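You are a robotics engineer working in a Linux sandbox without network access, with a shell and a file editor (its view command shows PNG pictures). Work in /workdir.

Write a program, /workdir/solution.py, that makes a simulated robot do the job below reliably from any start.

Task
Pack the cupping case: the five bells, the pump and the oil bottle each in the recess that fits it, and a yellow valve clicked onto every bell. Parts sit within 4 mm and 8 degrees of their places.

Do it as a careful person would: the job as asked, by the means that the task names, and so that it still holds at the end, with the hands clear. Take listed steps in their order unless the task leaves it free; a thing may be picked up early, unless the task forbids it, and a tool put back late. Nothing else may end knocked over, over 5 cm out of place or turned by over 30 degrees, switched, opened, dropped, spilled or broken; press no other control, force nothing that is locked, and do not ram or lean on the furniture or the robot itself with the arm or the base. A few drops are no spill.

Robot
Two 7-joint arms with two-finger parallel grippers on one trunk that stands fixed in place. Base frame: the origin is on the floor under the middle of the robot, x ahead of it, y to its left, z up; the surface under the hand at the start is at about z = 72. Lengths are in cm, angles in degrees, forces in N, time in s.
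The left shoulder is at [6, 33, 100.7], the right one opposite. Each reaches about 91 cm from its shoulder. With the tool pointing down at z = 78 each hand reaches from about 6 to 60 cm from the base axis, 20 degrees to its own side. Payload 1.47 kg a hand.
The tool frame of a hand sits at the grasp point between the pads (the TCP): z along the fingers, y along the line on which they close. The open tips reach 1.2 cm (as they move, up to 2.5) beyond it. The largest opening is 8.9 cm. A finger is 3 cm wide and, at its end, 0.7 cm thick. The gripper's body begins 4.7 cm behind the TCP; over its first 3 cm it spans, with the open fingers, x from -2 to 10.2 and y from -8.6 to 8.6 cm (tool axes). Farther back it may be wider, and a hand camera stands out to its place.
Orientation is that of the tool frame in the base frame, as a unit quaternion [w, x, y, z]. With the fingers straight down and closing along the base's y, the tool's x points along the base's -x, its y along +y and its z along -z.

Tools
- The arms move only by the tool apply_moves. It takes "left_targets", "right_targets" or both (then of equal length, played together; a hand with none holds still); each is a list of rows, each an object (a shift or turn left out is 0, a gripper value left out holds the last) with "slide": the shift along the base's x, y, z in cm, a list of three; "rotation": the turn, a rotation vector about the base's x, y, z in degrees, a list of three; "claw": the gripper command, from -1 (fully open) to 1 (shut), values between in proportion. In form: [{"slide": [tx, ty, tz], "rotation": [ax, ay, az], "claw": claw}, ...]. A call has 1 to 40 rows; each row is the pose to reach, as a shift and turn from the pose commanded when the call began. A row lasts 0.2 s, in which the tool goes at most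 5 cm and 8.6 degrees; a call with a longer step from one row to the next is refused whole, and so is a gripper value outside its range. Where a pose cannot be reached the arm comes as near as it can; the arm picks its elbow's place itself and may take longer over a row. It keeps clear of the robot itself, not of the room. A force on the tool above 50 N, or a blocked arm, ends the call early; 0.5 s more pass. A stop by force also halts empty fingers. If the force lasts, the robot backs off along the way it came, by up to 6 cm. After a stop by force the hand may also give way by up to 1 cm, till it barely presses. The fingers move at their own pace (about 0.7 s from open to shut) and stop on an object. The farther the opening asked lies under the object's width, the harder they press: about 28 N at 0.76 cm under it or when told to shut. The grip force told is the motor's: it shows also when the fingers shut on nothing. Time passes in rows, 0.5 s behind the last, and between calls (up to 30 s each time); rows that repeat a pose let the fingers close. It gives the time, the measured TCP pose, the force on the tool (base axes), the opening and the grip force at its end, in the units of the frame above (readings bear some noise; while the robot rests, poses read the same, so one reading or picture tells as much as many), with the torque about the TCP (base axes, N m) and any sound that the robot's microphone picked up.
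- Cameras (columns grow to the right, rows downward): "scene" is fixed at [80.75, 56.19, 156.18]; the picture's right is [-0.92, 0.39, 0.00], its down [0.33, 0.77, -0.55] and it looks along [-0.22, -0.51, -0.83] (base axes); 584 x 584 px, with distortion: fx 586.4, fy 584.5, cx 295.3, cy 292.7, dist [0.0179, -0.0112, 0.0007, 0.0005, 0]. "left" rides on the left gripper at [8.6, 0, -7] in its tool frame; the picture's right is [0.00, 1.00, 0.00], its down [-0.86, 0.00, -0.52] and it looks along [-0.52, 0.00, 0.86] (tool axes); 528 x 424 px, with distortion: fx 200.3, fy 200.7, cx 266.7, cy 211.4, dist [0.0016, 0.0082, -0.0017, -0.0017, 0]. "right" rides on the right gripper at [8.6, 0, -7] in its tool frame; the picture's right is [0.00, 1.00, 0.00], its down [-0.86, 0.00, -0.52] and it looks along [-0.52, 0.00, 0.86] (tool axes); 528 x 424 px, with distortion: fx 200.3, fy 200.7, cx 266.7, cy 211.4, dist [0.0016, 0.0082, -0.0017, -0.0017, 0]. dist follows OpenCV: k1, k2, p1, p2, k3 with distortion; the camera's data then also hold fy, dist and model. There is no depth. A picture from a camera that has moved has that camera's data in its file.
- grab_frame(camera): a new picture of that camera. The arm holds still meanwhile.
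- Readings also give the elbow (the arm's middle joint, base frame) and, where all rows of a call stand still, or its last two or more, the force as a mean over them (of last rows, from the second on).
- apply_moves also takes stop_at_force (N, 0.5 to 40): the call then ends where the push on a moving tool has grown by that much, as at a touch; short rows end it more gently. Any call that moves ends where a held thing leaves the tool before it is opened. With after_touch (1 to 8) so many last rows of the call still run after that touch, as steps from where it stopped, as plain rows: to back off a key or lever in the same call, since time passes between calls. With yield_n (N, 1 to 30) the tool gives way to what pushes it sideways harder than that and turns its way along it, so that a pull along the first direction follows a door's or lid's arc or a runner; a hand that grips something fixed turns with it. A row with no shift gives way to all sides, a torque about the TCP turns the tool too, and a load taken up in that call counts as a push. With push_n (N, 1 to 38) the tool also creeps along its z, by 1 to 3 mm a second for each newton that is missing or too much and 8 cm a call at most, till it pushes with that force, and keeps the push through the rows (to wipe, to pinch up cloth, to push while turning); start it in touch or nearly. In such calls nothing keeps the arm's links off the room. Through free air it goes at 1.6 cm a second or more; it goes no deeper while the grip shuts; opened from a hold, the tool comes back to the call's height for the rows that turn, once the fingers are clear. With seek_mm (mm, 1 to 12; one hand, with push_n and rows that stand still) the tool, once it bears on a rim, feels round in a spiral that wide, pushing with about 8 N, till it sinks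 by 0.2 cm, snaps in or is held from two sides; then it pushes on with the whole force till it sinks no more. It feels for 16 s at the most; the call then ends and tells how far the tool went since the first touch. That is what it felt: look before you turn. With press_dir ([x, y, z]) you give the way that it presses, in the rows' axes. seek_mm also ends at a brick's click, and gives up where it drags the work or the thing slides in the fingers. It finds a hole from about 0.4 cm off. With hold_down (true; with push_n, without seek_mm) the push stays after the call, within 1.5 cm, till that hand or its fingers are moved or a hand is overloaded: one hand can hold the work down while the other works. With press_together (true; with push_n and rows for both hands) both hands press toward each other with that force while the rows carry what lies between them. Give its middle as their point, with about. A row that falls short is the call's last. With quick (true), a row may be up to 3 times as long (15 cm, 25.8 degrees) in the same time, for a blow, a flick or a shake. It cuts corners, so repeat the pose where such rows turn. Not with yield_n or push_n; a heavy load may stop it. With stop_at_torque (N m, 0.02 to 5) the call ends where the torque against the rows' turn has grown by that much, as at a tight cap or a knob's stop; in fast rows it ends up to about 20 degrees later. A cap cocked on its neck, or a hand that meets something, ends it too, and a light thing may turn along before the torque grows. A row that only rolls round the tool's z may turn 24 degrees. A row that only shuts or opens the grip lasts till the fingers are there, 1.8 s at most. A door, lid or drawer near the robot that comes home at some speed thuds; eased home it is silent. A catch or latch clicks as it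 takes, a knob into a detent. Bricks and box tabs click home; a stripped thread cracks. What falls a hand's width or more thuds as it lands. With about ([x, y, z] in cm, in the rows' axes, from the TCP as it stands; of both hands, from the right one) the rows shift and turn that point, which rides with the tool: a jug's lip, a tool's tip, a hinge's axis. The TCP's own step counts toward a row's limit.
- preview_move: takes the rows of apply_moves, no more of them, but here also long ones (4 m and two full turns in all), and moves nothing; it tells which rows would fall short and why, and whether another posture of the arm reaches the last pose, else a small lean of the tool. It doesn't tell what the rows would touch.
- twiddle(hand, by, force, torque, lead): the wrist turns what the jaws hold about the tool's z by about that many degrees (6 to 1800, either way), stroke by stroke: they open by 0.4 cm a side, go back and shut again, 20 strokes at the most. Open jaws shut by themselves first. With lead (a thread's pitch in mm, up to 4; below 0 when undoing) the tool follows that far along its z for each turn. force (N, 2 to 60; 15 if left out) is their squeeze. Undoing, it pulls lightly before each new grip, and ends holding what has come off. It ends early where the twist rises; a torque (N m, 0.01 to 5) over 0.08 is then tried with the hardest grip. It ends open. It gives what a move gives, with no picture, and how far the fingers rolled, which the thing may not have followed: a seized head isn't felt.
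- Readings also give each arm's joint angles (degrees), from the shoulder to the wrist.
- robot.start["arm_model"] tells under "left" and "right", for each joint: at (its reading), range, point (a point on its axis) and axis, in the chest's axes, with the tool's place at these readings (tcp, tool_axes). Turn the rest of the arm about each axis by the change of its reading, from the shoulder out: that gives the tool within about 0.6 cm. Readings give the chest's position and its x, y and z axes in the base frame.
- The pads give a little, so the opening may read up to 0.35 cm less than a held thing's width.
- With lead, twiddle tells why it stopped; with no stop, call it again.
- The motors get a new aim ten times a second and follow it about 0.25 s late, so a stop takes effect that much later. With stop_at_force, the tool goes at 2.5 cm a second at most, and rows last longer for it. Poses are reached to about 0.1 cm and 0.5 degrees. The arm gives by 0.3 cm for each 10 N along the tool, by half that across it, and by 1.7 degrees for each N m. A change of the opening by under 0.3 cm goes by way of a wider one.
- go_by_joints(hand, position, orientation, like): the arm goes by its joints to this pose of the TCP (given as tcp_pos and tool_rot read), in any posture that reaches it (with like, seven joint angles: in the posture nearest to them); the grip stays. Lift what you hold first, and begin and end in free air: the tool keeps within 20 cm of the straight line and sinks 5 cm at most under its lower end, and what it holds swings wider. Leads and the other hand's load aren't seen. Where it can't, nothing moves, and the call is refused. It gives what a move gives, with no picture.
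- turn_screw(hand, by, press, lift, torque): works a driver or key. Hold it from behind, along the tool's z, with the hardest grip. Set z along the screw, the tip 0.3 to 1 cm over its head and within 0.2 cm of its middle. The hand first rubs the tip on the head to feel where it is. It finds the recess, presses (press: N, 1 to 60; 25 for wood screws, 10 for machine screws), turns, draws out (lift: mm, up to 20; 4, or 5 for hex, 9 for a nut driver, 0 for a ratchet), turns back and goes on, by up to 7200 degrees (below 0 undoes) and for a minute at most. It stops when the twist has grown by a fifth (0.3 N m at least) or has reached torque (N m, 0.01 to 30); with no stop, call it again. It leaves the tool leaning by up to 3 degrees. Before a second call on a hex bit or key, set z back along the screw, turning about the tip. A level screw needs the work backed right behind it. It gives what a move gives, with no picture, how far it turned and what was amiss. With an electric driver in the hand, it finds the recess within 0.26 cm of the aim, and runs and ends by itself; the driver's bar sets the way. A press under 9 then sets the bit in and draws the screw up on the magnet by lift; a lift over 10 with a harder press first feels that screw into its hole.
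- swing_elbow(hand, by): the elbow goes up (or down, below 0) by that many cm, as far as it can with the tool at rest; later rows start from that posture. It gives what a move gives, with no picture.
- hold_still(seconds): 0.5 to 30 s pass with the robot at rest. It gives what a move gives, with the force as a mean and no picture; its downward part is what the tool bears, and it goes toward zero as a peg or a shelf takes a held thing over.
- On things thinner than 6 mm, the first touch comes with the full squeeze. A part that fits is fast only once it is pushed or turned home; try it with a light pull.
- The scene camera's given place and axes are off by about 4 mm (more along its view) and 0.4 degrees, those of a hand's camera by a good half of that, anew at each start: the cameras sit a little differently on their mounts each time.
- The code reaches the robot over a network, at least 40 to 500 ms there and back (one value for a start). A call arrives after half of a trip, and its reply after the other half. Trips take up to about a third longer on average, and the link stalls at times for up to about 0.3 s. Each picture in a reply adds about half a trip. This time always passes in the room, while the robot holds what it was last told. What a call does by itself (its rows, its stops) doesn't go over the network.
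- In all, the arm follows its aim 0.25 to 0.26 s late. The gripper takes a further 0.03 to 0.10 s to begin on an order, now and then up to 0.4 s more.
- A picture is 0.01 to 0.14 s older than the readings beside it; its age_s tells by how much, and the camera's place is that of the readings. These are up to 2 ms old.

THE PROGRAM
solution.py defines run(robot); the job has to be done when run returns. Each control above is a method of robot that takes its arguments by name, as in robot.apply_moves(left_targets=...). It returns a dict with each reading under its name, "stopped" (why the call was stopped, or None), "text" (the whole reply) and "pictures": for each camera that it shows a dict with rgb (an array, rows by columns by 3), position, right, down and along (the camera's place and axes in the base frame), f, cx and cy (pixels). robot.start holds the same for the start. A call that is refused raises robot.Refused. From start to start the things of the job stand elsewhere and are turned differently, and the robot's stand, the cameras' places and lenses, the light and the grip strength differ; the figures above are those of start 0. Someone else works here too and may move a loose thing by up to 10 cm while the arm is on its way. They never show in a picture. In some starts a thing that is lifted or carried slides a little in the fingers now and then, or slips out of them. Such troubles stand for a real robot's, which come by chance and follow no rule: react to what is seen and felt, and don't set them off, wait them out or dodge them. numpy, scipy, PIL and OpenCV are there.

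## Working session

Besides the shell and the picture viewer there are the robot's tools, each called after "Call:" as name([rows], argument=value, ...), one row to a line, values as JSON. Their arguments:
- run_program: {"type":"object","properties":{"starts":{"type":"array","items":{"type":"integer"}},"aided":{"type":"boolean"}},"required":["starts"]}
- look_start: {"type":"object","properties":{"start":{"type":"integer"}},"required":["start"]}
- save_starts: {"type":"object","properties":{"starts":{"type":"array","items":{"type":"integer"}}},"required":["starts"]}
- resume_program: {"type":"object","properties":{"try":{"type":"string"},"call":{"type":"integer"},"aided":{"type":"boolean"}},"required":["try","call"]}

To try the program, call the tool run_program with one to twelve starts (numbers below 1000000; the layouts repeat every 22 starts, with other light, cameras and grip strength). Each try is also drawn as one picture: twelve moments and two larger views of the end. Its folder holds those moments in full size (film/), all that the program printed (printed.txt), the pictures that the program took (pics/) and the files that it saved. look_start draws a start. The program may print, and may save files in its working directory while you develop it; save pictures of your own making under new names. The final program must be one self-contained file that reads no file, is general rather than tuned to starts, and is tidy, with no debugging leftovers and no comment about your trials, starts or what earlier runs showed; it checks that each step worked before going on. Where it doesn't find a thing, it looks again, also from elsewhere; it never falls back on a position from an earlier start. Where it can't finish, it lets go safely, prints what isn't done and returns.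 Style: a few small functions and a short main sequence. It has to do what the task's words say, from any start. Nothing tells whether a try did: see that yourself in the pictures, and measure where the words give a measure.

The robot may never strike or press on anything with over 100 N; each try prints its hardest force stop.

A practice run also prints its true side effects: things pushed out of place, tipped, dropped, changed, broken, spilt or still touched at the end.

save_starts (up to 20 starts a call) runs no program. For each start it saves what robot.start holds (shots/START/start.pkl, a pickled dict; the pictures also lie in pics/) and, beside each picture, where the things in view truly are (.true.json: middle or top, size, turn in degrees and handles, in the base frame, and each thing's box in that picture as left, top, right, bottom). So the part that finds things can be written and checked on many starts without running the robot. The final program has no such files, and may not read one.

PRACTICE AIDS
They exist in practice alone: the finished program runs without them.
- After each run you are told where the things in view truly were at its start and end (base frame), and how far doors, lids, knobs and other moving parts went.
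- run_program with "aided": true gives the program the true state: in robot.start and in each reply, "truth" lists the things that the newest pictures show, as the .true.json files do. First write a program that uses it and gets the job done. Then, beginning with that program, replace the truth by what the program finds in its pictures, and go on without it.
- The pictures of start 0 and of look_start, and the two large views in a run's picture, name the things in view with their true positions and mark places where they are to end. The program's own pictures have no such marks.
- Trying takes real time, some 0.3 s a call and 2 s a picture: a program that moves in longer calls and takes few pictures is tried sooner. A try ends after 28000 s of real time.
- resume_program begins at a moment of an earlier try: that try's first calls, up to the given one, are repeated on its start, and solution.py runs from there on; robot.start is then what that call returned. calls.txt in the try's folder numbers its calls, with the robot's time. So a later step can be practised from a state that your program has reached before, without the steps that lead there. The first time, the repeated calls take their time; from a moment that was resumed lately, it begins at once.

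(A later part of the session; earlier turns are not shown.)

View /workdir/v/check330437.png

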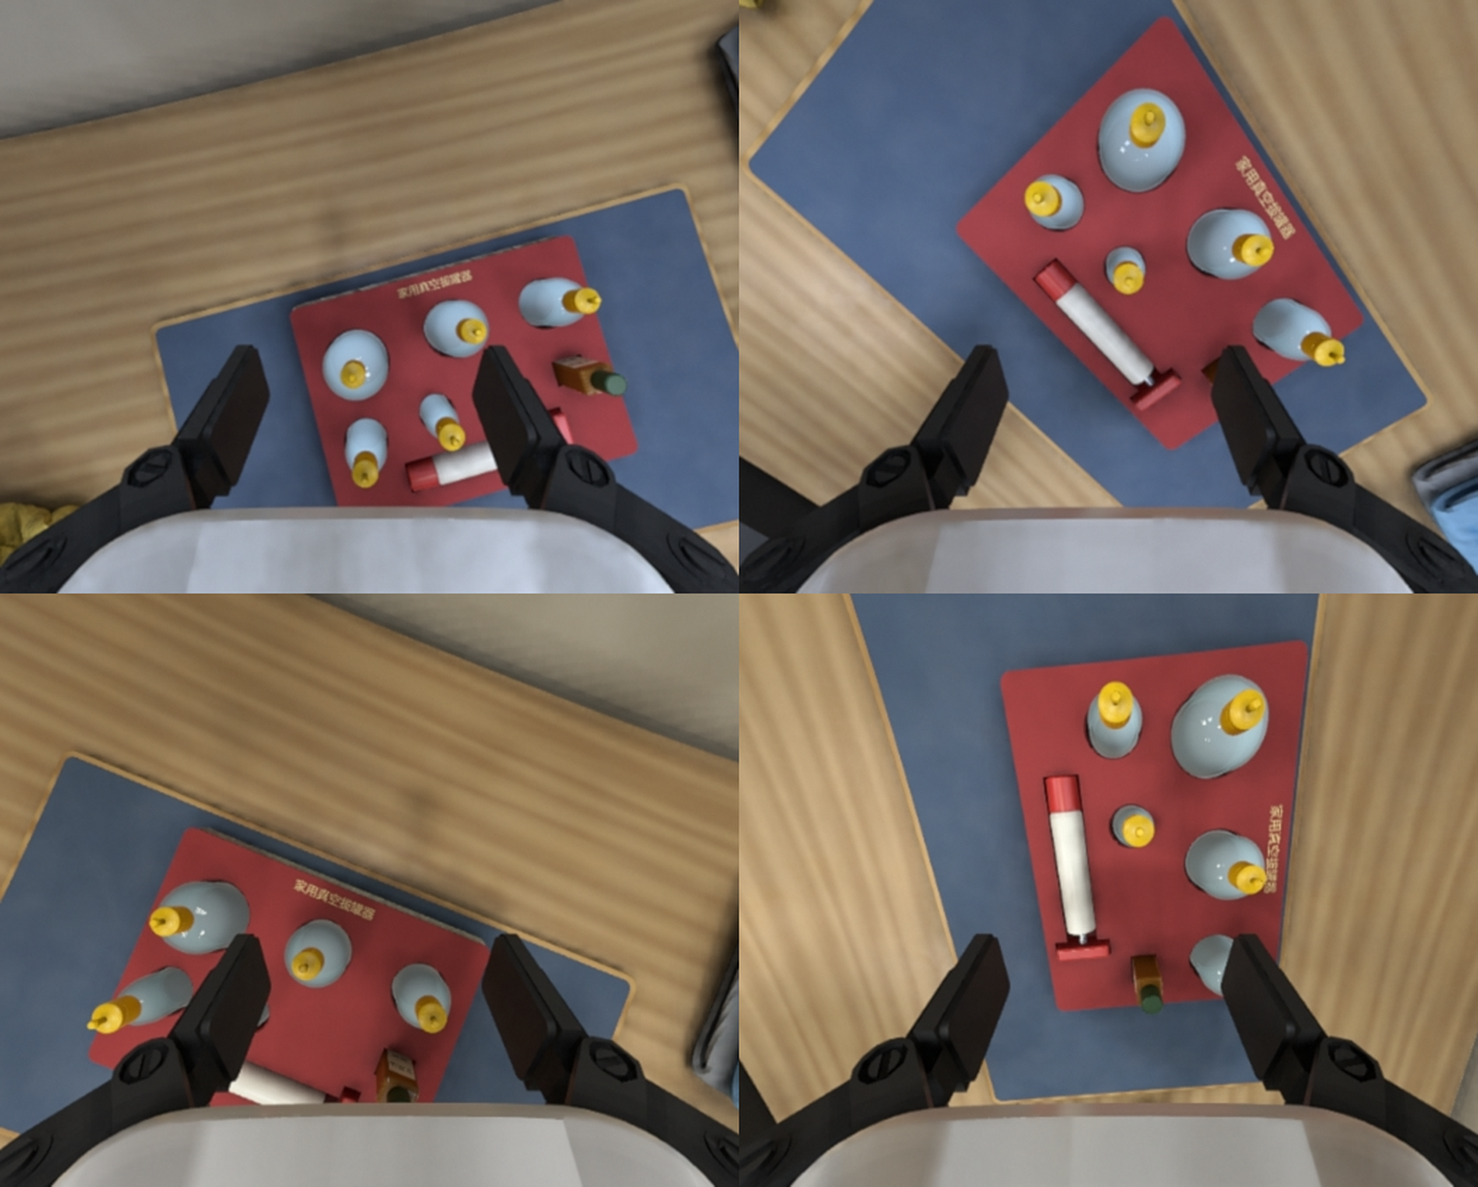

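```bash
cd /workdir; sed -n 330,780p solution.py
```

```text
    seen = (labels[:, abs(steps) < 2.1] != UNSEEN).all(1) & ((colours != RED) | (labels[:, -1] & (WOOD | BLUE | WHITE) > 0))
    if colours:
        seen &= ~view.behind_case(points)
    return Edges(points, rates, offsets, seen & (peak > 3), seen)


def outline(view, points):
    """Evenly spread points on a convex piece's outline in a view, with their outward normals."""
    pixels = view.project(points)
    corners = cv2.convexHull(pixels.astype(np.float32), returnPoints=False)[:, 0]
    corners = np.r_[corners, corners[0]]
    sides = np.diff(pixels[corners], axis=0)
    way = np.r_[0, np.linalg.norm(sides, axis=1).cumsum()]
    marks = np.linspace(0, way[-1], int(np.clip(way[-1] / 3, 8, 70)), endpoint=False)
    normals = unit(sides[np.searchsorted(way, marks, "right") - 1][:, ::-1] * [1, -1])
    return np.stack([np.interp(marks, way, column) for column in points[corners].T], 1), normals


def outlines(view, kind, at):
    """Each piece's outline, less what lies within another piece that is in front of it or of the same colour."""
    eye = (view.place - at[:3, 3]) @ at[:3, 2]
    pieces = [(colours, rings[:, 0, 2], *outline(view, carry(at, rings.reshape(-1, 3)))) for colours, rings in kind.pieces]
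    for colours, levels, points, normals in pieces:
        free = np.ones(len(points), bool)
        for other_colours, other_levels, others, sides in pieces:
            in_front = eye > levels.max() if other_levels.mean() > levels.mean() else eye < levels.min()
            if others is not points and (in_front or other_colours == colours):
                free &= (view.project(points) @ sides.T - (view.project(others) * sides).sum(1)).max(1) > 0
        if free.any():
            yield colours, points[free], normals[free]


def joined(edges):
    return Edges(*map(np.concatenate, zip(*edges)))


def part_edges(view, kind, at, reach):
    pixels = max(2, round(reach * view.pixels_per_cm(at)))
    return joined(find_edges(view, points, normals, pixels, colours) for colours, points, normals in outlines(view, kind, at))


def levers(edges, pivot):
    """How the found edges' offsets change with a shift and a turn about the pivot."""
    return np.c_[edges.rates, np.radians(np.cross(edges.points - pivot, edges.rates))][edges.found]


def robust_step(rows, offsets, scale, prior, pull):
    """The step that best explains the offsets, outliers aside, against a prior that draws it toward pull."""
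    step = np.zeros(len(pull))
    for spread in (4 * scale, 2 * scale, scale, scale):
        weighted = rows.T / (1 + ((offsets - rows @ step) / spread) ** 2)
        step = np.linalg.solve(weighted @ rows + prior, weighted @ offsets + prior @ pull)
    return step


def fit(views, kind, start, spread, frame=np.eye(3)):
    """Moves a part from start, which is trusted to spread (cm, then degrees, along frame's axes), onto its edges."""
    axes = np.kron(np.eye(2), frame)
    at, moved, prior = start, np.zeros(6), 4 * axes / np.square(spread) @ axes.T
    for reach in (0.6, 0.4, 0.25, 0.15, 0.15):
        edges = joined(part_edges(view, kind, at, reach) for view in views)
        step = robust_step(levers(edges, at[:3, 3]), edges.offsets[edges.found], 4 * reach, prior, -moved)
        at, moved = nudged(at, step), moved + step
    return at


def support(views, kind, at):
    """The share of the part's visible outline that lies on an edge of its colours."""
    edges = joined(part_edges(view, kind, at, 0.25) for view in views)
    close = abs(edges.offsets) < np.maximum(1, 0.1 * np.linalg.norm(edges.rates, axis=1))
    return (edges.found & close).sum() / (edges.seen.sum() + 10)


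def mismatch(views, kind, at):
    """The share of the part's visible outline that has ground just inside it or the part's colours just outside."""
    marks = []
    for view in views:
        for colours, points, normals in outlines(view, kind, at):
            inside, outside = (view.label_at(view.project(points) + step * view.pixels_per_cm(at) * normals) for step in (-0.15, 0.2))
            marks += list(((inside & GROUND) | (outside & colours))[(inside != UNSEEN) & ~view.behind_case(points)])
    return np.count_nonzero(marks) / (len(marks) + 1)


@cache
def case_outline():
    """Points along the edges of the case's red top, each with its direction away from the red."""
    ring = lathe((0, 1))[0]
    marks = [([x, y, 0] + radius * way, -way) for x, y, radius in ROUND_RECESSES.values() for way in ring]
    for (x, y, *half), sense in ((BOTTLE_RECESS, -1), (BARREL_SLOT, -1), (HANDLE_SLOT, -1), (CASE_FACE, 1)):
        for way, along in ((X, Y), (Y, X), (-X, Y), (-Y, X)):
            marks += [([x, y, 0] + (way + t * along) * [*half, 0], sense * way) for t in np.linspace(-0.8, 0.8, 3 + int(2 * along[:2] @ half))]
    return np.array(marks).transpose(1, 0, 2)


def case_edges(view, case, reach):
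    points, outward = carry(case, case_outline()[0]), case_outline()[1] @ case[:3, :3].T
    along = view.project(points + 0.01 * np.cross(UP, outward)) - view.project(points)
    return find_edges(view, points, unit(along[:, ::-1] * [-1, 1]), reach)


def fit_case(views, case, mounts, play=0.35):
    """Fits the case's pose, and within play the cameras' errors on their mounts, to the case's edges."""
    prior, errors = np.diag(1 / np.r_[1, 1, 1e-4, 1e-3, 1e-3, 3, [play] * 12] ** 2), np.zeros((2, 6))
    for reach in (7, 5, 4, 3, 2, 2):
        rows, offsets = [], []
        for view in views:
            edges = case_edges(view, case, reach)
            own = (-levers(edges, view.place).reshape(-1, 2, 3) @ view.axes).reshape(-1, 6)
            rows.append(np.hstack([levers(edges, case[:3, 3])] + [own * (hand == view.hand) for hand in mounts]))
            offsets += list(edges.offsets[edges.found])
        step = robust_step(np.vstack(rows), np.array(offsets), reach / 5, prior, -np.r_[np.zeros(6), errors.ravel()])
        case, errors = nudged(case, step[:6]), errors + step[6:].reshape(2, 6)
        fitted = {hand: mounts[hand] + error for hand, error in zip(mounts, errors)}
        for view in views:
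            view.mount(fitted[view.hand])
    return case, fitted, (np.abs(offsets) < 0.7).sum()


# Height maps of the table

CELL, CORNER = 0.25, np.array([20.0, -70.0])
PLAN = grid(np.arange(CORNER[0], 110, CELL), np.arange(CORNER[1], 70, CELL), [0.0])[:, :, 0]


def height_at(heights, points):
    cells = ((points[..., :2] - CORNER) / CELL + 0.5).astype(np.int32)
    return heights[cells[..., 0].clip(0, len(heights) - 1), cells[..., 1].clip(0, heights.shape[1] - 1)]


def draw(heights, points, height):
    cv2.fillConvexPoly(heights, hull_of((points.reshape(-1, 3)[:, 1::-1] - CORNER[::-1]) / CELL), float(height))


def disc(radius):
    return cv2.getStructuringElement(cv2.MORPH_ELLIPSE, (2 * round(radius / CELL) + 1,) * 2)


def rectangle_of(views, colour, height, bridge=False):
    """The pose and half sizes of the rectangle around the largest patch of a colour, with its long side along y.

    Patches that touch the bridge (a mask of the plan) count as one.
    """
    mask = ndimage.binary_opening(share(labels_at(views, PLAN + height * UP), colour) > 0.5, disc(0.25))
    patches = ndimage.label(mask | bridge)[0] * mask
    if not mask.any():
        raise Trouble("the case and its board are not in sight")
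    middle, size, angle = cv2.minAreaRect(np.argwhere(patches == np.bincount(patches[patches > 0]).argmax()).astype(np.int32))
    heading = (angle + 90 * (size[0] > size[1]) + 90) % 180 - 90
    return pose([*(CORNER + np.array(middle) * CELL), height], turn(UP, heading)), np.sort(size) * CELL / 2


def ground_heights(views, case):
    heights = np.full(PLAN.shape[:2], TABLE, np.float32)
    around_case = (abs(carry(np.linalg.inv(case), PLAN)[..., :2]) < np.add(CASE_FACE[2:], 3)).all(2)
    board, half = rectangle_of(views, BLUE, BOARD_TOP, around_case)
    draw(heights, carry(board, block(*half + 0.4, 0, 0)), BOARD_TOP)
    draw(heights, carry(case, block(10.9, 14.4, 0, 0)), CASE_TOP)
    for x, y, radius in ROUND_RECESSES.values():
        draw(heights, carry(case, lathe((0, radius - CELL)) + [x, y, 0]), RECESS_FLOOR)
    for x, y, *half in (BOTTLE_RECESS, BARREL_SLOT, HANDLE_SLOT):
        draw(heights, carry(case, block(*np.array(half) - CELL, 0, 0) + [x, y, 0]), RECESS_FLOOR)
    return heights


def cloth_heights(points, labels, ground):
    """The heights of things beside the board that are neither wood nor as small as a part."""
    filled = (share(labels, OTHER | GREEN | YELLOW | BLUE) > 0.55) & (share(labels, WOOD) < 0.2) & (height_at(ground, points) == TABLE)
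    tops, heights = (filled * points[..., 2]).max(2), np.zeros_like(ground)
    cells = ((points[:, :, 0, :2] - CORNER) / CELL + 0.5).astype(int).clip(0, np.array(ground.shape) - 1)
    heights[cells[..., 0], cells[..., 1]] = tops
    return cv2.morphologyEx(cv2.dilate(heights, np.ones((3, 3))), cv2.MORPH_OPEN, disc(2.25))


# Finding the parts

class Part:
    def __init__(self, shape, at, views, handicap=0.0):
        self.shape, self.kind, self.at, self.views = shape, shape.kind, at, views
        self.score = support(views, shape, at) - handicap


def peaks(points, score, blur, apart, count):
    score = ndimage.gaussian_filter(score, blur / 0.5, mode="constant")
    points, score = points[score > 0.18], score[score > 0.18]
    while score.any() and count:
        top = points[score.argmax()]
        score, count = score * (np.linalg.norm(points - top, axis=1) > apart), count - 1
        yield top


def guesses(views, kind, seed, anchor, thorough):
    """The standing poses and a few that cover most of the part's colours, with anchor (a place on its axis) near seed."""
    across = np.linspace(-1.8, 1.8, 7) if thorough else (-0.3, 0.3)
    along = np.linspace(-3, 3, 7) if kind is PUMP else across if thorough else (-0.5, 0, 0.5)
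    shifts = grid(across, across, along).reshape(-1, 3) - anchor * UP
    poses, score = pose(seed, kind.rests)[:, None] @ pose(shifts), 0
    for colours, rings in kind.pieces:
        middle = rings.mean((0, 1))
        labels = labels_at(views, carry(poses, np.concatenate([middle + (rings[:, ::4].reshape(-1, 3) - middle) * scale for scale in (0.45, 0.85)])))
        score += (share(labels, colours) - share(labels, GROUND & ~colours)).mean(-1) * np.ptp(rings, axis=(0, 1)).prod() ** 0.3
    best = np.argsort(-score.max(1))[:None if kind is VALVE else 8 if thorough else 3 if kind in (BOTTLE, PUMP) else 1]
    standing = np.flatnonzero(kind.rests[:, 2, 2] == 1)
    return [poses[k, score[k].argmax()] for k in {*standing, *best}]


def interpretations(views, kind, start, floor):
    """A part fitted freely from start, and one fitted as resting on the floor in the way that start does."""
    def gap(at):
        points = carry(at, kind.points)
        return (points[:, 2] - height_at(floor, points)).min()

    def doubt(at):
        """A valve's edges alone tell little of how it lies. It mostly stands, and on level ground it cannot keep a lean."""
        if kind is not VALVE:
            return 0
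        level = np.ptp(height_at(floor, carry(at, kind.points))) == 0
        return mismatch(views, kind, at) + 0.04 * (lean(at) > 45) + 0.2 * (level and abs(lean(kind.rests) - lean(at)).min() > 3)

    free = fit(views, kind, start, [1, 1, 1, 15, 15, 15])
    resting = pose(free[:3, 3], start[:3, :3])
    resting = fit(views, kind, raised(resting, -gap(resting)), [1, 1, 0.02, 0.3, 0.3, 20])
    sunk = max(0, -gap(free) - 0.15)
    return [Part(kind, free, views, 0.07 + 0.5 * sunk + doubt(free)), Part(kind, resting, views, 0.14 * (kind is PUMP) + doubt(resting))]


def candidates_near(views, kind, seed, anchor, floor, thorough):
    """The ways in which a part of this kind may lie near seed; a thorough search looks farther, and for bells with a valve on too."""
    shapes = SHAPES[kind] if thorough else [kind]
    return [part for shape in shapes for start in guesses(views, shape, seed, anchor, thorough) for part in interpretations(views, shape, start, floor)]


def seated(views, kind, goal):
    """A part fitted close to its goal; a bell may have its valve on."""
    spread = [0.2, 0.2, 0.3, 8, 8, 2] if kind is VALVE and len(views) > 1 else [0.2, 0.2, 0.03, 1, 1, 2]
    return max((Part(shape, fit(views, shape, goal, spread), views) for shape in SHAPES[kind]), key=lambda part: part.score)


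def distinct(candidates):
    """The best candidates that do not overlap, no more of a kind than there are."""
    parts = []
    for part in sorted(candidates, key=lambda part: -part.score):
        apart = all(distance(part.at, other.at) > (0.75 * min(part.kind.width, other.kind.width)) + 0.3 * abs(part.kind.width - other.kind.width) for other in parts)
        least, count = (0.27, len(BELLS)) if part.kind is VALVE else (0.33, 1)
        if part.score > least and apart and sum(other.kind is part.kind for other in parts) < count:
            parts.append(part)
    return parts


def find_parts(views, case, leads, floor):
    """Fits the parts in their seats and at the leads, and searches thoroughly for those that are not seen well by then."""
    candidates, sure = [seated(near, kind, case @ seat) for kind, seat in SEATS.items() if (near := nearest(views, case @ seat))], []
    for thorough in (False, True):
        for kind, seed, anchor in leads:
            near = nearest(views, pose(seed))
            if len(near) > 1 and not any(part.kind is kind or distance(part.at, pose(seed)) < part.kind.width / 2 for part in sure):
                candidates += candidates_near(near, kind, seed, anchor, floor, thorough)
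        sure = [part for part in distinct(candidates) if part.score > part.kind.sure]
    necks = [part.at @ VALVE_SEAT for part in distinct(candidates) if part.kind in BELLS.values()]
    return distinct(candidates + [seated(near, VALVE, neck) for neck in necks if (near := nearest(views, neck))])


class Table:
    """What a survey shows: the case, the ground, the cloths and the parts."""

    def __init__(self, views, case):
        self.case, self.ground = case, ground_heights(views, case)
        self.floor = cv2.erode(self.ground, disc(0.25))
        for view in views:
            view.ground = self.ground
        points = grid(np.arange(26, case[0, 3] + 31, 0.5), case[1, 3] + np.arange(-52, 52, 0.5), TABLE + np.arange(0.25, 10.5, 0.5))
        labels = labels_at(views, points)
        self.cloth, low = cloth_heights(points, labels, self.ground), points[0, 0, :, 2] < TABLE + VALVE.width
        hems = cloth_heights(points[:, :, low], labels[..., low], self.ground)
        bare = np.where(low, height_at(hems, points), height_at(self.cloth, points)) == 0
        solid = (share(labels, GROUND) < 0.3) & bare & (points[..., 2] > height_at(self.floor, points))
        leads = [(kind, seed, anchor) for kinds, colour, anchor, *size in CLUES for seed in peaks(points, share(labels, colour) * solid, *size) for kind in kinds]
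        self.parts = find_parts(views, case, leads, self.floor)

    def heights(self, without=()):
        tops = np.zeros_like(self.ground)
        rings = [carry(part.at, piece) for part in self.parts if part not in without for _, piece in part.kind.pieces]
        for section in sorted((piece[k:k + 2] for piece in rings for k in range(len(piece) - 1)), key=lambda section: section[..., 2].max()):
            draw(tops, section, section[..., 2].max())
        return np.maximum(self.ground, tops)

    def airspace(self):
        return cv2.dilate(np.maximum(self.heights(), self.cloth), disc(2.5))

    def surroundings(self, part):
        """Height maps of all but this part, grown by each of the margins, and of the cloths."""
        heights = self.heights([part, self.valve_on(part)])
        return np.dstack([cv2.dilate(heights, disc(margin)) + 0.6 * margin for margin in MARGINS] + [self.cloth])

    def free_spot(self, part):
        """A flat, roomy place on the table that both hands reach."""
        heights = np.maximum(self.heights([part]), self.cloth)
        level = ndimage.distance_transform_edt(cv2.morphologyEx(heights, cv2.MORPH_GRADIENT, disc(0.25)) == 0) * CELL
        room = ndimage.distance_transform_edt(heights < BOARD_TOP + 0.1) * CELL
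        score = level.clip(0, 4.5) + 0.6 * room.clip(0, 11) - 0.15 * np.linalg.norm(PLAN - 45 * X, axis=2)
        best = np.unravel_index(np.where(PLAN[..., 0] > self.case[0, 3] - 29, score, -np.inf).argmax(), score.shape)
        return PLAN[best] + heights[best] * UP

    def part_at(self, kind, goal, limits=SNUGLY):
        return next((part for part in self.parts if part.kind is kind and (misfit(kind, part.at, goal) < limits).all()), None)

    def valve_on(self, part):
        return self.part_at(VALVE, part.at @ VALVE_SEAT, ROUGHLY) if part and part.kind in BELLS.values() else None

    def goal(self, job):
        """The pose that a job's part is to end in; None for a valve whose bell is not packed yet."""
        if job.kind is not VALVE:
            return self.case @ SEATS[job.kind]
        bell = self.part_at(job.bell, self.case @ SEATS[job.bell])
        return bell and pose(bell.at[:3, 3]) @ VALVE_SEAT

    def is_done(self, job):
        return self.goal(job) is not None and self.part_at(job.kind, self.goal(job)) is not None

    def jobs_left(self):
        return [job for job in JOBS if not self.is_done(job)]

    def loose(self, kind):
        """The parts of a kind, less the valves that are on a bell."""
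        mounted = [self.valve_on(part) for part in self.parts]
        return [part for part in self.parts if part.kind is kind and part not in mounted]

    def stranded(self):
        """The loose parts so far back that the packed bells could put them out of reach."""
        places = {part: (part.at - self.case)[:2, 3] for kind in (*SEATS, VALVE) for part in self.loose(kind)}
        return [part for part, (x, y) in places.items() if (x > 11 and abs(y) < 18) or (part.kind is VALVE and x > 4 and abs(y) < 25)]

    def follow(self, view, arm, job):
        """Corrects the poses of the case and of a job's bell from a close view."""
        bell = job.bell and self.part_at(job.bell, self.case @ SEATS[job.bell])
        case, _, agreeing = fit_case([view], self.case, dict.fromkeys(SHOULDERS, arm.mount), 0.001)
        if agreeing < 40 or distance(case, self.case) > 0.8:
            raise Trouble("the case has moved")
        self.case = case
        if bell:
            bell.at = seated([view], job.bell, case @ SEATS[job.bell]).at
        if self.goal(job) is None:
            raise Trouble(f"the {job.bell.name} has moved")


Job = namedtuple("Job", "name kind bell")
JOBS = [Job(f"{kind.name} into its recess", kind, None) for kind in SEATS] + [Job(f"valve onto the {kind.name}", VALVE, kind) for kind in BELLS.values()]


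# The arms

def bearing(hand, tools):
    return np.degrees(np.arctan2(tools[..., 1, 3] - SHOULDERS[hand][1], tools[..., 0, 3] - SHOULDERS[hand][0]))


def twist_of(hand, tools):
    """The tool's heading, counted from the line out from the shoulder."""
    heading = np.degrees(np.arctan2(tools[..., 1, 0] + tools[..., 0, 1], tools[..., 0, 0] - tools[..., 1, 1]))
    return (heading - bearing(hand, tools) + 180) % 360 - 180


def route(hand, start, end, pace):
    """Poses from start to end, eased and at most pace cm apart, in which the wrist never twists through its back."""
    ends = np.array([start, end])
    headings = bearing(hand, ends) + twist_of(hand, ends)
    first, last = np.c_[ends[:, :3, 3], turn_vector(ends[:, :3, :3] @ DOWNWARD @ turn(UP, -headings)), headings]
    change = last - first
    length = max(np.linalg.norm(change[:3]) / pace, (np.linalg.norm(change[3:6]) + abs(change[6])) / 7)
    shares = np.r_[0, np.convolve(np.ones(int(length) + 1), np.ones(3)).cumsum()]
    steps = first + shares[:, None] / shares[-1] * change
    return pose(steps[:, :3], turn(steps[:, 3:6], 1) @ turn(UP, steps[:, 6]) @ DOWNWARD)


def reach_of(hand, tools, rise=0):
    """How far the arm is stretched from shoulder to wrist; with a rise, the least while the tool goes up that much."""
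    wrist = tools[..., :3, 3] - 24.7 * tools[..., :3, 2] - SHOULDERS[hand]
    return np.hypot(np.clip(0, wrist[..., 2], wrist[..., 2] + rise), np.hypot(wrist[..., 0], wrist[..., 1]) - 7.6)


def within_reach(hand, tool, limit):
    """The tool moved in or out till the arm is neither stretched past limit nor folded up."""
    reach = reach_of(hand, tool)
    return pose(unit(SHOULDERS[hand] - tool[:3, 3]) * [1, 1, 0] * (reach - np.clip(reach, 28, limit))) @ tool


def headroom(points, case):
    """How far these points may rise before they near the cabinet that hangs behind the case."""
    return (CABINET_BOTTOM + 1.5 * (case[0, 3] + CABINET_FRONT - points[..., 0]).clip(0) - points[..., 2]).min(-1)


def drawn_back(tool, height):
    """The tool raised by about this height without the fingers sweeping sideways."""
    closing = tool[:3, 1]
    return pose(height * (UP - closing[2] * closing)) @ tool


class Arm:
    def __init__(self, robot, hand):
        self.robot, self.hand, self.side, self.reading = robot, hand, np.sign(SHOULDERS[hand][1]), robot.start
        self.home, self.gains, self.mount = pose([40, 40 * self.side, 100], pointing(0, 10)), np.ones(3), np.zeros(6)
        self.clicked = False

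    @property
    def tool(self):
        return pose(self.reading[f"{self.hand}_tcp_pos"], Rotation.from_quat(np.roll(self.reading[f"{self.hand}_tool_rot"], -1)).as_matrix())

    @property
    def opening(self):
        return self.reading[f"{self.hand}_width"]

    def holds(self):
        return self.opening > 0.4 and self.reading[f"{self.hand}_finger_force"] > 5

    def touches(self):
        return bool(self.reading["stopped"]) or np.linalg.norm(self.reading[f"{self.hand}_ft_force"]) > 4

    def rows(self, start, path):
        shifts, turns = path[:, :3, 3] - start[:3, 3], turn_vector(path[:, :3, :3] @ start[:3, :3].T)
        return {f"{self.hand}_targets": [{"slide": shift.tolist(), "rotation": vector.tolist()} for shift, vector in zip(shifts, turns)]}

    def play(self, path, **options):
        start = self.tool
        for part in np.array_split(path, -(-len(path) // 24)):
            self.reading, start = self.robot.apply_moves(**self.rows(start, part), **options), part[-1]
            self.clicked |= "snap" in self.reading["text"]
            if self.reading["stopped"]:
                return

    def glide(self, target, pace=2.5, **options):
        self.play(route(self.hand, self.tool, target, pace)[1:], **options)

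    def creep(self, target, tolerance=0.17):
        """Goes slowly to a pose and makes up for what it misses it by. Tells whether the way was free."""
        aim = target
        for _ in range(4):
            self.glide(aim, 0.45, stop_at_force=5)
            if self.touches() or distance(self.tool, target) < tolerance:
                break
            aim = pose(0.3 * (self.tool - target)[:3, 3]) @ target
        return not self.touches()

    def travel(self, target, case, airspace=None, load=np.zeros((0, 3))):
        """Goes to a pose, or to the nearest above it, high enough to clear the table's things."""
        path = route(self.hand, self.tool, target, 3)
        points = carry(path, np.r_[hand_points(round(self.opening, 1)), load])
        needed = ((TALLEST if airspace is None else height_at(airspace, points)) + 1.2 - points[..., 2]).max(1)
        lifts = np.maximum(needed, np.minimum(TALLEST_PART + 1.2 - points[..., 2].min(1), headroom(points, case))).clip(0)
        steps = np.arange(len(path))
        path[:, 2, 3] += (lifts - 1.5 * (abs(steps - steps[:, None]) - 1).clip(0)).max(1)
        path = np.array([within_reach(self.hand, tool, 63) for tool in path])
        if distance(self.tool, path[0]) > 0.5:
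            self.glide(path[0])
```

```bash
cd /workdir; sed -n 780,1230p solution.py
```

```text
            self.glide(path[0])
        if not self.reading["stopped"]:
            self.play(path[1:])
        if self.reading["stopped"] or distance(self.tool, path[-1]) > 3:
            raise Trouble(self.reading["stopped"] or f"the {self.hand} hand fell short")

    def can_reach(self, stations):
        ends = [self.tool, *stations]
        path = np.concatenate([route(self.hand, start, end, 3)[::-8][::-1] for start, end in zip(ends, ends[1:])])
        return f"{self.hand} hand would fall short" not in self.robot.preview_move(**self.rows(self.tool, path[-40:]))

    def grip(self, opening):
        self.reading = self.robot.apply_moves(**{f"{self.hand}_targets": [{"claw": float(np.clip(1 - 2 * opening / OPEN, -1, 1))}]})

    def unwind(self):
        """Takes the parked pose in the posture that leaves the wrist the most room."""
        if distance(self.tool, self.home) > 3 or abs(np.subtract(self.reading[f"{self.hand}_joint angles"], PARKED_JOINTS)).max() > 45:
            self.glide(raised(self.tool, max(0, 98 - self.tool[2, 3])))
            orientation = np.roll(Rotation.from_matrix(self.home[:3, :3]).as_quat(), 1)
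            self.reading = self.robot.go_by_joints(hand=self.hand, position=self.home[:3, 3].tolist(), orientation=orientation.tolist(), like=PARKED_JOINTS)

    def park(self, case):
        if case is not None and distance(self.tool, self.home) > 3:
            with suppress(Trouble):
                self.travel(self.home, case)
        self.unwind()

    def photograph(self):
        return dict(self.robot.grab_frame(camera=self.hand)["pictures"][self.hand], hand=self.hand, tool=self.tool, opening=self.opening)

    def look(self, table):
        return View(self.photograph(), self.gains, self.mount, table.ground)


# Looking the table over

def glance(arms):
    """The rough pose of the case, from high above the table's near edge."""
    for arm in arms:
        for heading in (0, 35 * arm.side):
            arm.glide(pose([46, 10 * arm.side, 97], pointing(heading, 45)))
            picture = arm.photograph()
            with suppress(Trouble):
                case, half = rectangle_of([View(picture, colour_gains([picture]), arm.mount)], RED, CASE_TOP)
                if half.prod() > 80:
                    arm.park(case)
                    return case
        arm.glide(arm.home)
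    raise Trouble("the case is not in sight")


def survey(arms, case, jitter):
    """Looks the table over with both hands; jitter moves the viewpoints about."""
    views = []
    for arm in arms:
        pictures = []
        for x, y, z, twist, tilt in SURVEY + jitter * RANDOM.uniform(-1, 1, (len(SURVEY), 5)) * [3, 4, 1.5, 20, 5]:
            place = pose([case[0, 3] + x, case[1, 3] + arm.side * y, z])
            arm.travel(within_reach(arm.hand, pose(place[:3, 3], pointing(bearing(arm.hand, place) + twist, tilt)), 59), case)
            pictures.append(arm.photograph())
        arm.park(case)
        arm.gains = colour_gains(pictures)
        views += [View(picture, arm.gains, np.zeros(6)) for picture in pictures]
    rough, mounts = rectangle_of(views, RED, CASE_TOP)[0], {arm.hand: np.zeros(6) for arm in arms}
    case = max((fit_case(views, start, mounts, 0.001) for start in (case, rough, rough @ pose(axes=turn(UP, 180)))), key=lambda found: found[2])[0]
    case, mounts, _ = fit_case(views, case, mounts)
    for arm in arms:
        arm.mount = mounts[arm.hand]
    return Table(views, case)


# Choosing a grasp

class Move(namedtuple("Move", "arm width grasp start end job")):
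    """A part's way from start to end in one grasp; without a job, it ends at a free spot."""

    def is_feasible(self):
        pick, place = self.start @ self.grasp, self.end @ self.grasp
        return self.arm.can_reach([drawn_back(pick, HOVER), pick, drawn_back(pick, HOVER), raised(place, HOVER), place])


def strain(hand, tools):
    """How awkward these tool poses are for an arm; infinite where it cannot take them."""
    tilt, roll = np.degrees(np.arctan2(tools[..., 2, 0], -tools[..., 2, 2])), np.degrees(np.arcsin(tools[..., 2, 1].clip(-1, 1)))
    twist, stretch, fold = twist_of(hand, tools), reach_of(hand, tools) - 57, 30 - reach_of(hand, tools, 15)
    cost = ((tilt - 20) / 40) ** 2 + (roll / 12) ** 2 + (twist / 120) ** 2 + (np.maximum(stretch, fold).clip(0) / 4) ** 2
    return np.where((tilt > -41) & (tilt < 71) & (abs(roll) < 27) & (abs(twist) < 140) & (stretch < 6.5) & (fold < 6), cost, np.inf)


def crowding(tools, width, surroundings, case):
    """How near the hand comes to other things in these poses; infinite where it would touch something hard."""
    points = carry(tools.astype(np.float32), hand_points(width).astype(np.float32))
    depths = (height_at(surroundings, points) - points[..., 2:]).clip(0, 2)
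    cost = (depths[..., 1:3].max(1) / 0.3).clip(0, 1) @ MARGIN_COSTS + 0.04 * depths[..., 3].sum(1)
    return np.where(depths[..., 0].any(1) | (headroom(points, case) < 4), np.inf, cost)


def holding_costs(arms, kind, at, surroundings, case):
    """For each arm and grasp, the least cost of holding a part at this pose, and the part's spin that gives it."""
    tools = (at @ kind.spins)[:, None, None] @ kind.grasps
    costs = np.array([strain(arm.hand, tools) for arm in arms]) + kind.grasp_costs / 2
    for width in np.unique(kind.grasp_widths):
        usable = np.argwhere(np.isfinite(costs).any(0) & (kind.grasp_widths == width)[:, None])
        for batch in np.array_split(usable, len(usable) // 1000 + 1):
            costs[(slice(None), *batch.T)] += crowding(tools[tuple(batch.T)], width, surroundings, case)
    return costs.min(1), costs.argmin(1)


def options(arms, table, part, job, staged):
    """Lists of first moves toward the case, each move with the cost of the whole way, by a free spot if staged.

    In the later lists the fingers close some degrees off the part's own heading, and turn it as they do.
    """
    kind, surroundings = part.kind, table.surroundings(part)
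    goal = table.goal(job) if job else table.case @ SEATS.get(kind, SEATS[BELLS[5.1]] @ VALVE_SEAT)
    ends = [raised(goal, DROPS.get(kind, 0))]
    if staged:
        spot = table.free_spot(part)
        ends += [pose(spot - (kind.points @ axes[2]).min() * UP, axes) for axes in kind.stops if lean(part.at) > 45 or lean(axes) == 0]
    costs, spins = zip(*(holding_costs(arms, kind, at, surroundings, table.case) for at in ends))
    steps = np.array([[(one + other).min() + 3 for other in costs] for one in costs])
    remaining = np.where(np.arange(len(ends)) == 0, 0, np.inf)
    for _ in range(3):
        remaining = np.minimum(remaining, (steps + remaining).min(1))
    for skew in (0, 10, -10, 20, -20) if staged else (0,):
        at, moves = nudged(part.at, np.r_[0, 0, 0, skew * UP]), []
        pick_costs, pick_spins = holding_costs(arms, kind, at, surroundings, table.case)
        totals = pick_costs + np.array(costs) + remaining[:, None, None, None]
        for target, side, angle in np.argwhere(np.isfinite(totals).any(3)):
            grasp = side, angle, totals[target, side, angle].argmin()
            start, end = at @ kind.spins[pick_spins[grasp]], ends[target] @ kind.spins[spins[target][grasp]]
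            if job or target:
                moves.append((totals[target][grasp], Move(arms[side], kind.grasp_widths[angle], kind.grasps[grasp[1:]], start, end, None if target else job)))
        yield moves


def plan(arms, table, part, job, daring):
    """The best first move that an arm can really make, or None; daring lets chance have a say."""
    for staged in (False, True):
        for moves in options(arms, table, part, job, staged):
            for cost, move in sorted(moves, key=lambda option: option[0] + daring * RANDOM.random())[:25]:
                if (staged or cost < 6 + daring) and move.is_feasible():
                    return move


def random_strokes(table, part, count=60000):
    """Ways for the shut fingertips to push a part over level ground, as rows of tool poses; and what each gains in room."""
    middle, floor = part.at[:3, 3] * [1, 1, 0], carry(part.at, part.kind.points)[:, 2].min()
    course, behind, beyond, aside, above, heading, tilt, roll = RANDOM.uniform([0, 1.2, -0.5, -0.8, 0.5, 0, -30, -25], [360, 3.5, 2, 0.8, 1.5, 360, 45, 25], (count, 8)).T
    lines = pose(middle + np.outer(floor + above, UP), turn(UP, course))
    tips = carry(lines, np.linspace(-behind - part.kind.width / 2, beyond, 4).T[..., None] * X + aside[:, None, None] * Y)
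    strokes = pose(tips, (pointing(heading, tilt) @ turn(X, roll))[:, None]) @ pose(-tip_depth(0) * UP)
    track = carry(lines, np.linspace(0, beyond + 1 + part.kind.width / 2, 4).T[..., None] * X)
    level = abs(np.maximum(table.heights([part]), table.cloth) - floor) < 0.45
    room = height_at(ndimage.distance_transform_edt(level) * CELL, track).clip(0, 5)
    gains = 2 * room[:, -1] - 0.5 * np.linalg.norm(track[:, -1] - table.free_spot(part), axis=1) - 2 * above - 3 * abs(aside) + beyond
    passable = room.min(1) > np.minimum(room[:, 0] - 0.3, part.kind.width / 2)
    return strokes[passable], gains[passable]


def plan_stroke(arms, table, part):
    """The arm and the first and last pose of the best stroke that it can really make, or None."""
    strokes, gains = random_strokes(table, part)
    costs = np.array([strain(arm.hand, strokes).max(1) for arm in arms]) - gains
    for stations, without in (([0], None), ([1, 2, 3], part)):
        surroundings, usable = table.surroundings(without), np.flatnonzero(np.isfinite(costs).any(0))
        for batch in np.array_split(usable, len(usable) // 1000 + 1):
            costs[:, batch] += np.max([crowding(strokes[batch, k], SHUT, surroundings, table.case) for k in stations], 0)
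    for side, k in sorted(np.argwhere(np.isfinite(costs)), key=lambda index: costs[tuple(index)])[:25]:
        start, end = strokes[k, [0, -1]]
        if arms[side].can_reach([raised(start, HOVER), start, end, raised(end, HOVER)]):
            return arms[side], start, end


# Moving a part

def reconsider(part, at, views, floor, daring):
    """Updates a part that is thought to be at this pose from views, the first of which is fresh."""
    for thorough in (False, True):
        others = candidates_near(views, part.kind, at[:3, 3], 0, floor, thorough)
        best = max(interpretations(views, part.shape, at, floor) + others, key=lambda found: found.score - 0.03 * (found in others))
        part.shape, part.views, part.at = best.shape, views, fit(views[:1], best.shape, best.at, [0.2, 0.2, 0.05, 1.5, 1.5, 1.5])
        if support(views[:1], part.shape, part.at) > part.kind.least_score(daring):
            return
    raise Trouble(f"the {part.kind.name} is not where it was")


def reach_for(arms, table, part, job, daring):
    """Brings a hand over the part, and plans anew as long as the closer view changes the part's pose."""
    for _ in range(4):
        move = plan(arms, table, part, job, daring)
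        if move is None:
            return None
        for arm in arms:
            if arm is not move.arm:
                arm.park(table.case)
        move.arm.travel(drawn_back(move.start @ move.grasp, HOVER), table.case, table.airspace())
        before = part.at
        reconsider(part, before, [move.arm.look(table), *part.views[:4]], table.floor, daring)
        change = part.at @ np.linalg.inv(before)
        move = move._replace(start=change @ move.start)
        if distance(part.at, before) < 0.4 and np.linalg.norm(turn_vector(change[:3, :3])) < 7 and move.is_feasible():
            return move
    raise Trouble(f"the {part.kind.name} is hard to make out")


def take_hold(move, kind):
    arm, pick = move.arm, move.start @ move.grasp
    arm.grip(move.width + FINGER_ROOM)
    above = carry(move.start, kind.points)[:, 2].max() + 0.6 - carry(pick, hand_points(move.width))[:, 2].min()
    if not (arm.creep(drawn_back(pick, above)) and arm.creep(pick)):
        raise Trouble(f"something is in the way to the {kind.name}")
    arm.grip(move.width - 1.2)
    if not arm.holds() or abs(arm.opening - move.width + 0.05) > 0.3:
        raise Trouble(f"the fingers did not close on the {kind.name}")


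def pick_up(move, kind):
    """Grips the part and lifts it; returns its pose in the hand."""
    take_hold(move, kind)
    held = np.linalg.inv(move.arm.tool) @ move.start
    held[1, 3] = 0
    move.arm.glide(raised(move.arm.tool, 3), 1)
    return held


def in_hand(view, part, tool, held, daring):
    """The part's pose in the hand, allowing for it to have slid; None if the view does not show it, or if it has swung far."""
    across = unit(np.cross(tool[:3, 1], UP))
    frame = np.c_[across, tool[:3, 1], np.cross(across, tool[:3, 1])]
    shapes, swing, handicap = ([VALVE, SHADED_VALVE], 1.5, 0.2) if part.kind is VALVE else ([part.shape], 12, 0.08)
    fits = [Part(shape, fit([view], shape, tool @ held, [0.1, 0.03, 0.1, 1, 1.5, 1], frame), [view]) for shape in shapes]
    for ahead, up in ((0, 0), (0, -0.6), (0, -1.2), (0, 0.6), (0.6, 0), (-0.6, 0)):
        start = pose(ahead * across + up * UP) @ tool @ held
        slid = fit([view], part.shape, start, [0.4 if ahead else 0.12, 0.03, 0.12 if ahead else 0.6, 1, swing, 1], frame)
        fits.append(Part(part.shape, slid, [view], handicap + 0.1 * abs(ahead)))
    best = max(fits, key=lambda found: found.score)
    plausible = best.score > part.kind.least_score(daring) and lean(np.linalg.inv(tool @ held) @ best.at) < 15
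    return np.linalg.inv(tool) @ best.at if plausible else None


def bring(move, table, part, held, daring):
    """Carries the part over its place, looks at both, and returns the tool pose that puts it there."""
    arm, kind, place, load = move.arm, part.kind, move.end @ move.grasp, carry(held, part.kind.points)
    arm.travel(pose(HOVER * UP - 3 * unit(place[:3, 0] * [1, 1, 0])) @ place, table.case, table.airspace(), load)
    if not arm.holds():
        raise Trouble(f"the {kind.name} slipped out of the fingers")
    view, end = arm.look(table), move.end
    if move.job:
        before = table.goal(move.job)
        table.follow(view, arm, move.job)
        end = raised(table.goal(move.job) @ np.linalg.inv(before) @ end, -DROPS.get(kind, 0))
    seen = in_hand(view, part, arm.tool, held, daring)
    if seen is None:
        arm.travel(pose(arm.tool[:3, 3] + 3 * UP, pointing(bearing(arm.hand, arm.tool), 20)), table.case, table.airspace(), load)
        seen = in_hand(arm.look(table), part, arm.tool, held, daring)
    if seen is None:
        raise Trouble(f"the {kind.name} does not lie in the hand as it should")
    place = end @ np.linalg.inv(seen)
    arm.travel(raised(place, 3), table.case, table.airspace(), load)
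    return place


def press(arm, force, depth):
    """Pushes straight down, about depth far, till this force is met."""
    arm.glide(raised(arm.tool, -depth - force / 8), 0.2, stop_at_force=force)


def push_in(arm, kind, place):
    """Pushes the held part down toward its seat, and tells whether it went in."""
    def height():
        return arm.tool[2, 3] - place[2, 3]

    press(arm, 3, height())
    if kind is VALVE:
        press(arm, 15, height())
        if not arm.clicked and height() < 0.75:
            press(arm, 25, height())
        return arm.clicked
    if kind is not PUMP and height() > 0.4:
        press(arm, 9, height())
    return height() < 0.9


def insert(arm, kind, place):
    """Lowers the held part into its seat; if it meets a rim, it is lifted and tried a little to the side."""
    entry, arm.clicked = 1.0 if kind is VALVE else CASE_TOP - RECESS_FLOOR, False
    for shift in SEARCH:
        aim = pose(shift) @ place
        if arm.creep(raised(aim, entry + 0.3), 0.09):
            arm.creep(raised(aim, entry - 0.2), 0.12)
        if not arm.holds():
            raise Trouble(f"the {kind.name} slipped out of the fingers")
        if push_in(arm, kind, place):
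            return
        arm.glide(raised(arm.tool, 0.6), 0.45)
    raise Trouble(f"the {kind.name} does not go in")


def level_pump(arms, table):
    """Presses on both ends of the pump's handle, which could otherwise stay wedged askew in its slot."""
    top = table.case @ pose([*HANDLE_SLOT[:2], 1 + tip_depth(2.6)])
    arm, tool = min(((arm, top @ pose(axes=pointing(heading, 0))) for arm in arms for heading in (90, -90)), key=lambda way: strain(way[0].hand, way[1]))
    arm.travel(raised(tool, HOVER), table.case, table.airspace())
    arm.grip(2.6)
    arm.creep(raised(tool, 1.5))
    press(arm, 10, 1.5)
    level = arm.tool[2, 3] < tool[2, 3] + 0.35
    let_go(arm)
    arm.park(table.case)
    if not level:
        raise Trouble("the pump's handle stands proud")


def press_home(arms, table, valve, job, daring):
    """Takes hold of a valve that sits askew or high on its bell, and pushes it down firmly."""
    valve.at = table.goal(job)
    move = plan(arms, table, valve, job, daring)
    if move is None:
        raise Trouble("a valve that sits askew is out of reach")
    move.arm.travel(drawn_back(move.start @ move.grasp, HOVER), table.case, table.airspace())
    try:
        take_hold(move, VALVE)
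        press(move.arm, 28, 0.5)
    finally:
        let_go(move.arm)
    move.arm.park(table.case)


def let_go(arm):
    arm.grip(arm.opening + FINGER_ROOM * arm.holds())
    arm.glide(drawn_back(arm.tool, HOVER), 1.5)
    arm.grip(OPEN)


def transfer(move, table, part, daring):
    """Carries out one move and checks by eye where the part has come to lie."""
    arm, kind, valve = move.arm, part.kind, table.valve_on(part)
    try:
        held = pick_up(move, kind)
        table.parts.remove(part)
        place = bring(move, table, part, held, daring)
        if move.job:
            insert(arm, kind, place)
        elif arm.creep(raised(place, 0.5)):
            press(arm, 3, 0.5)
    except Trouble:
        if arm.holds() and distance(arm.tool, move.start @ move.grasp) > 1:
            arm.travel(drawn_back(move.start @ move.grasp, HOVER), table.case)
            arm.creep(move.start @ move.grasp)
        raise
    finally:
        let_go(arm)
    table.parts.append(part)
    if move.job:
        placed = seated([arm.look(table)], kind, table.goal(move.job))
        part.at, part.views = placed.at, placed.views
        if placed.score < 0.3 or not table.is_done(move.job):
            raise Trouble(f"the {kind.name} is not in its place")
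    else:
        reconsider(part, move.end, [arm.look(table)], table.floor, daring)
    if valve:
        valve.at = part.at @ VALVE_SEAT
    arm.park(table.case)


def shove(arms, table, kind):
    """Pushes a loose part that is hard to get hold of toward more room."""
    for part in RANDOM.permutation(table.loose(kind)):
        if stroke := plan_stroke(arms, table, part):
            arm, start, end = stroke
            for other in arms:
                other.park(table.case)
            arm.travel(raised(start, HOVER), table.case, table.airspace())
            arm.grip(0)
            if arm.creep(start):
                arm.creep(end)
            arm.glide(raised(arm.tool, HOVER), 1.5)
            arm.park(table.case)
            arm.grip(OPEN)
            raise Trouble(f"the {kind.name} had to be pushed to a better place")


def work_on(arms, table, job, daring):
    """Does one job, and tells whether there was a way to it; daring counts the job's setbacks so far."""
    if job.bell and (valve := table.part_at(VALVE, table.goal(job), ROUGHLY)):
        press_home(arms, table, valve, job, daring)
        return True
    if job.kind is PUMP and daring % 2 == 0 and table.part_at(PUMP, table.goal(job), ROUGHLY):
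        level_pump(arms, table)
        return True
    if not table.loose(job.kind):
        raise Trouble(f"no loose {job.kind.name} is in sight")
    if daring % 4 == 3:
        shove(arms, table, job.kind)
    for part in sorted(table.loose(job.kind), key=lambda part: lean(part.at) / 90 + daring * RANDOM.random()):
        for _ in range(4):
            move = reach_for(arms, table, part, job, daring)
            if move is None:
                break
            transfer(move, table, part, daring)
            if move.job:
                if job.kind is PUMP:
                    level_pump(arms, table)
                return True
    return False


def fetch_forward(arms, table, daring):
    """Sets the parts that lie behind the case down in front of it."""
    for part in table.stranded():
        if move := reach_for(arms, table, part, None, daring):
            transfer(move, table, part, daring)


def pack(arms, table, setbacks):
    """Goes through the jobs that are left, the troublesome ones last. Whatever ends the round early counts against its job."""
    left, job, worked = table.jobs_left(), None, False
    try:
        if left[0].kind in BELLS.values() and setbacks[None] < 4:
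            fetch_forward(arms, table, setbacks[None])
        for job in sorted(left, key=lambda job: setbacks[job] // 2):
            worked |= table.goal(job) is not None and work_on(arms, table, job, setbacks[job])
        if not worked:
            job = left[0]
            shove(arms, table, job.kind)
            raise Trouble(f"the fingers cannot get at the {job.kind.name}")
    except Exception:
        setbacks[job] += 1
        raise


def run(robot):
    arms, case, table, setbacks = [Arm(robot, hand) for hand in SHOULDERS], None, None, Counter()
    for arm in arms:
        arm.unwind()
    for attempt in range(ROUNDS + 1):
        try:
            case = glance(arms) if case is None else case
            table = survey(arms, case, attempt > 0)
            case = table.case
            if not table.jobs_left() or attempt == ROUNDS:
                break
            pack(arms, table, setbacks)
        except (Trouble, robot.Refused) as trouble:
            print(f"Looking again: {trouble}.")
        for arm in arms:
            with suppress(robot.Refused):
                arm.park(case)
    left = table.jobs_left() if table else JOBS
    print("Not done: " + "; ".join(job.name for job in left) if left else "The case is packed.")
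```

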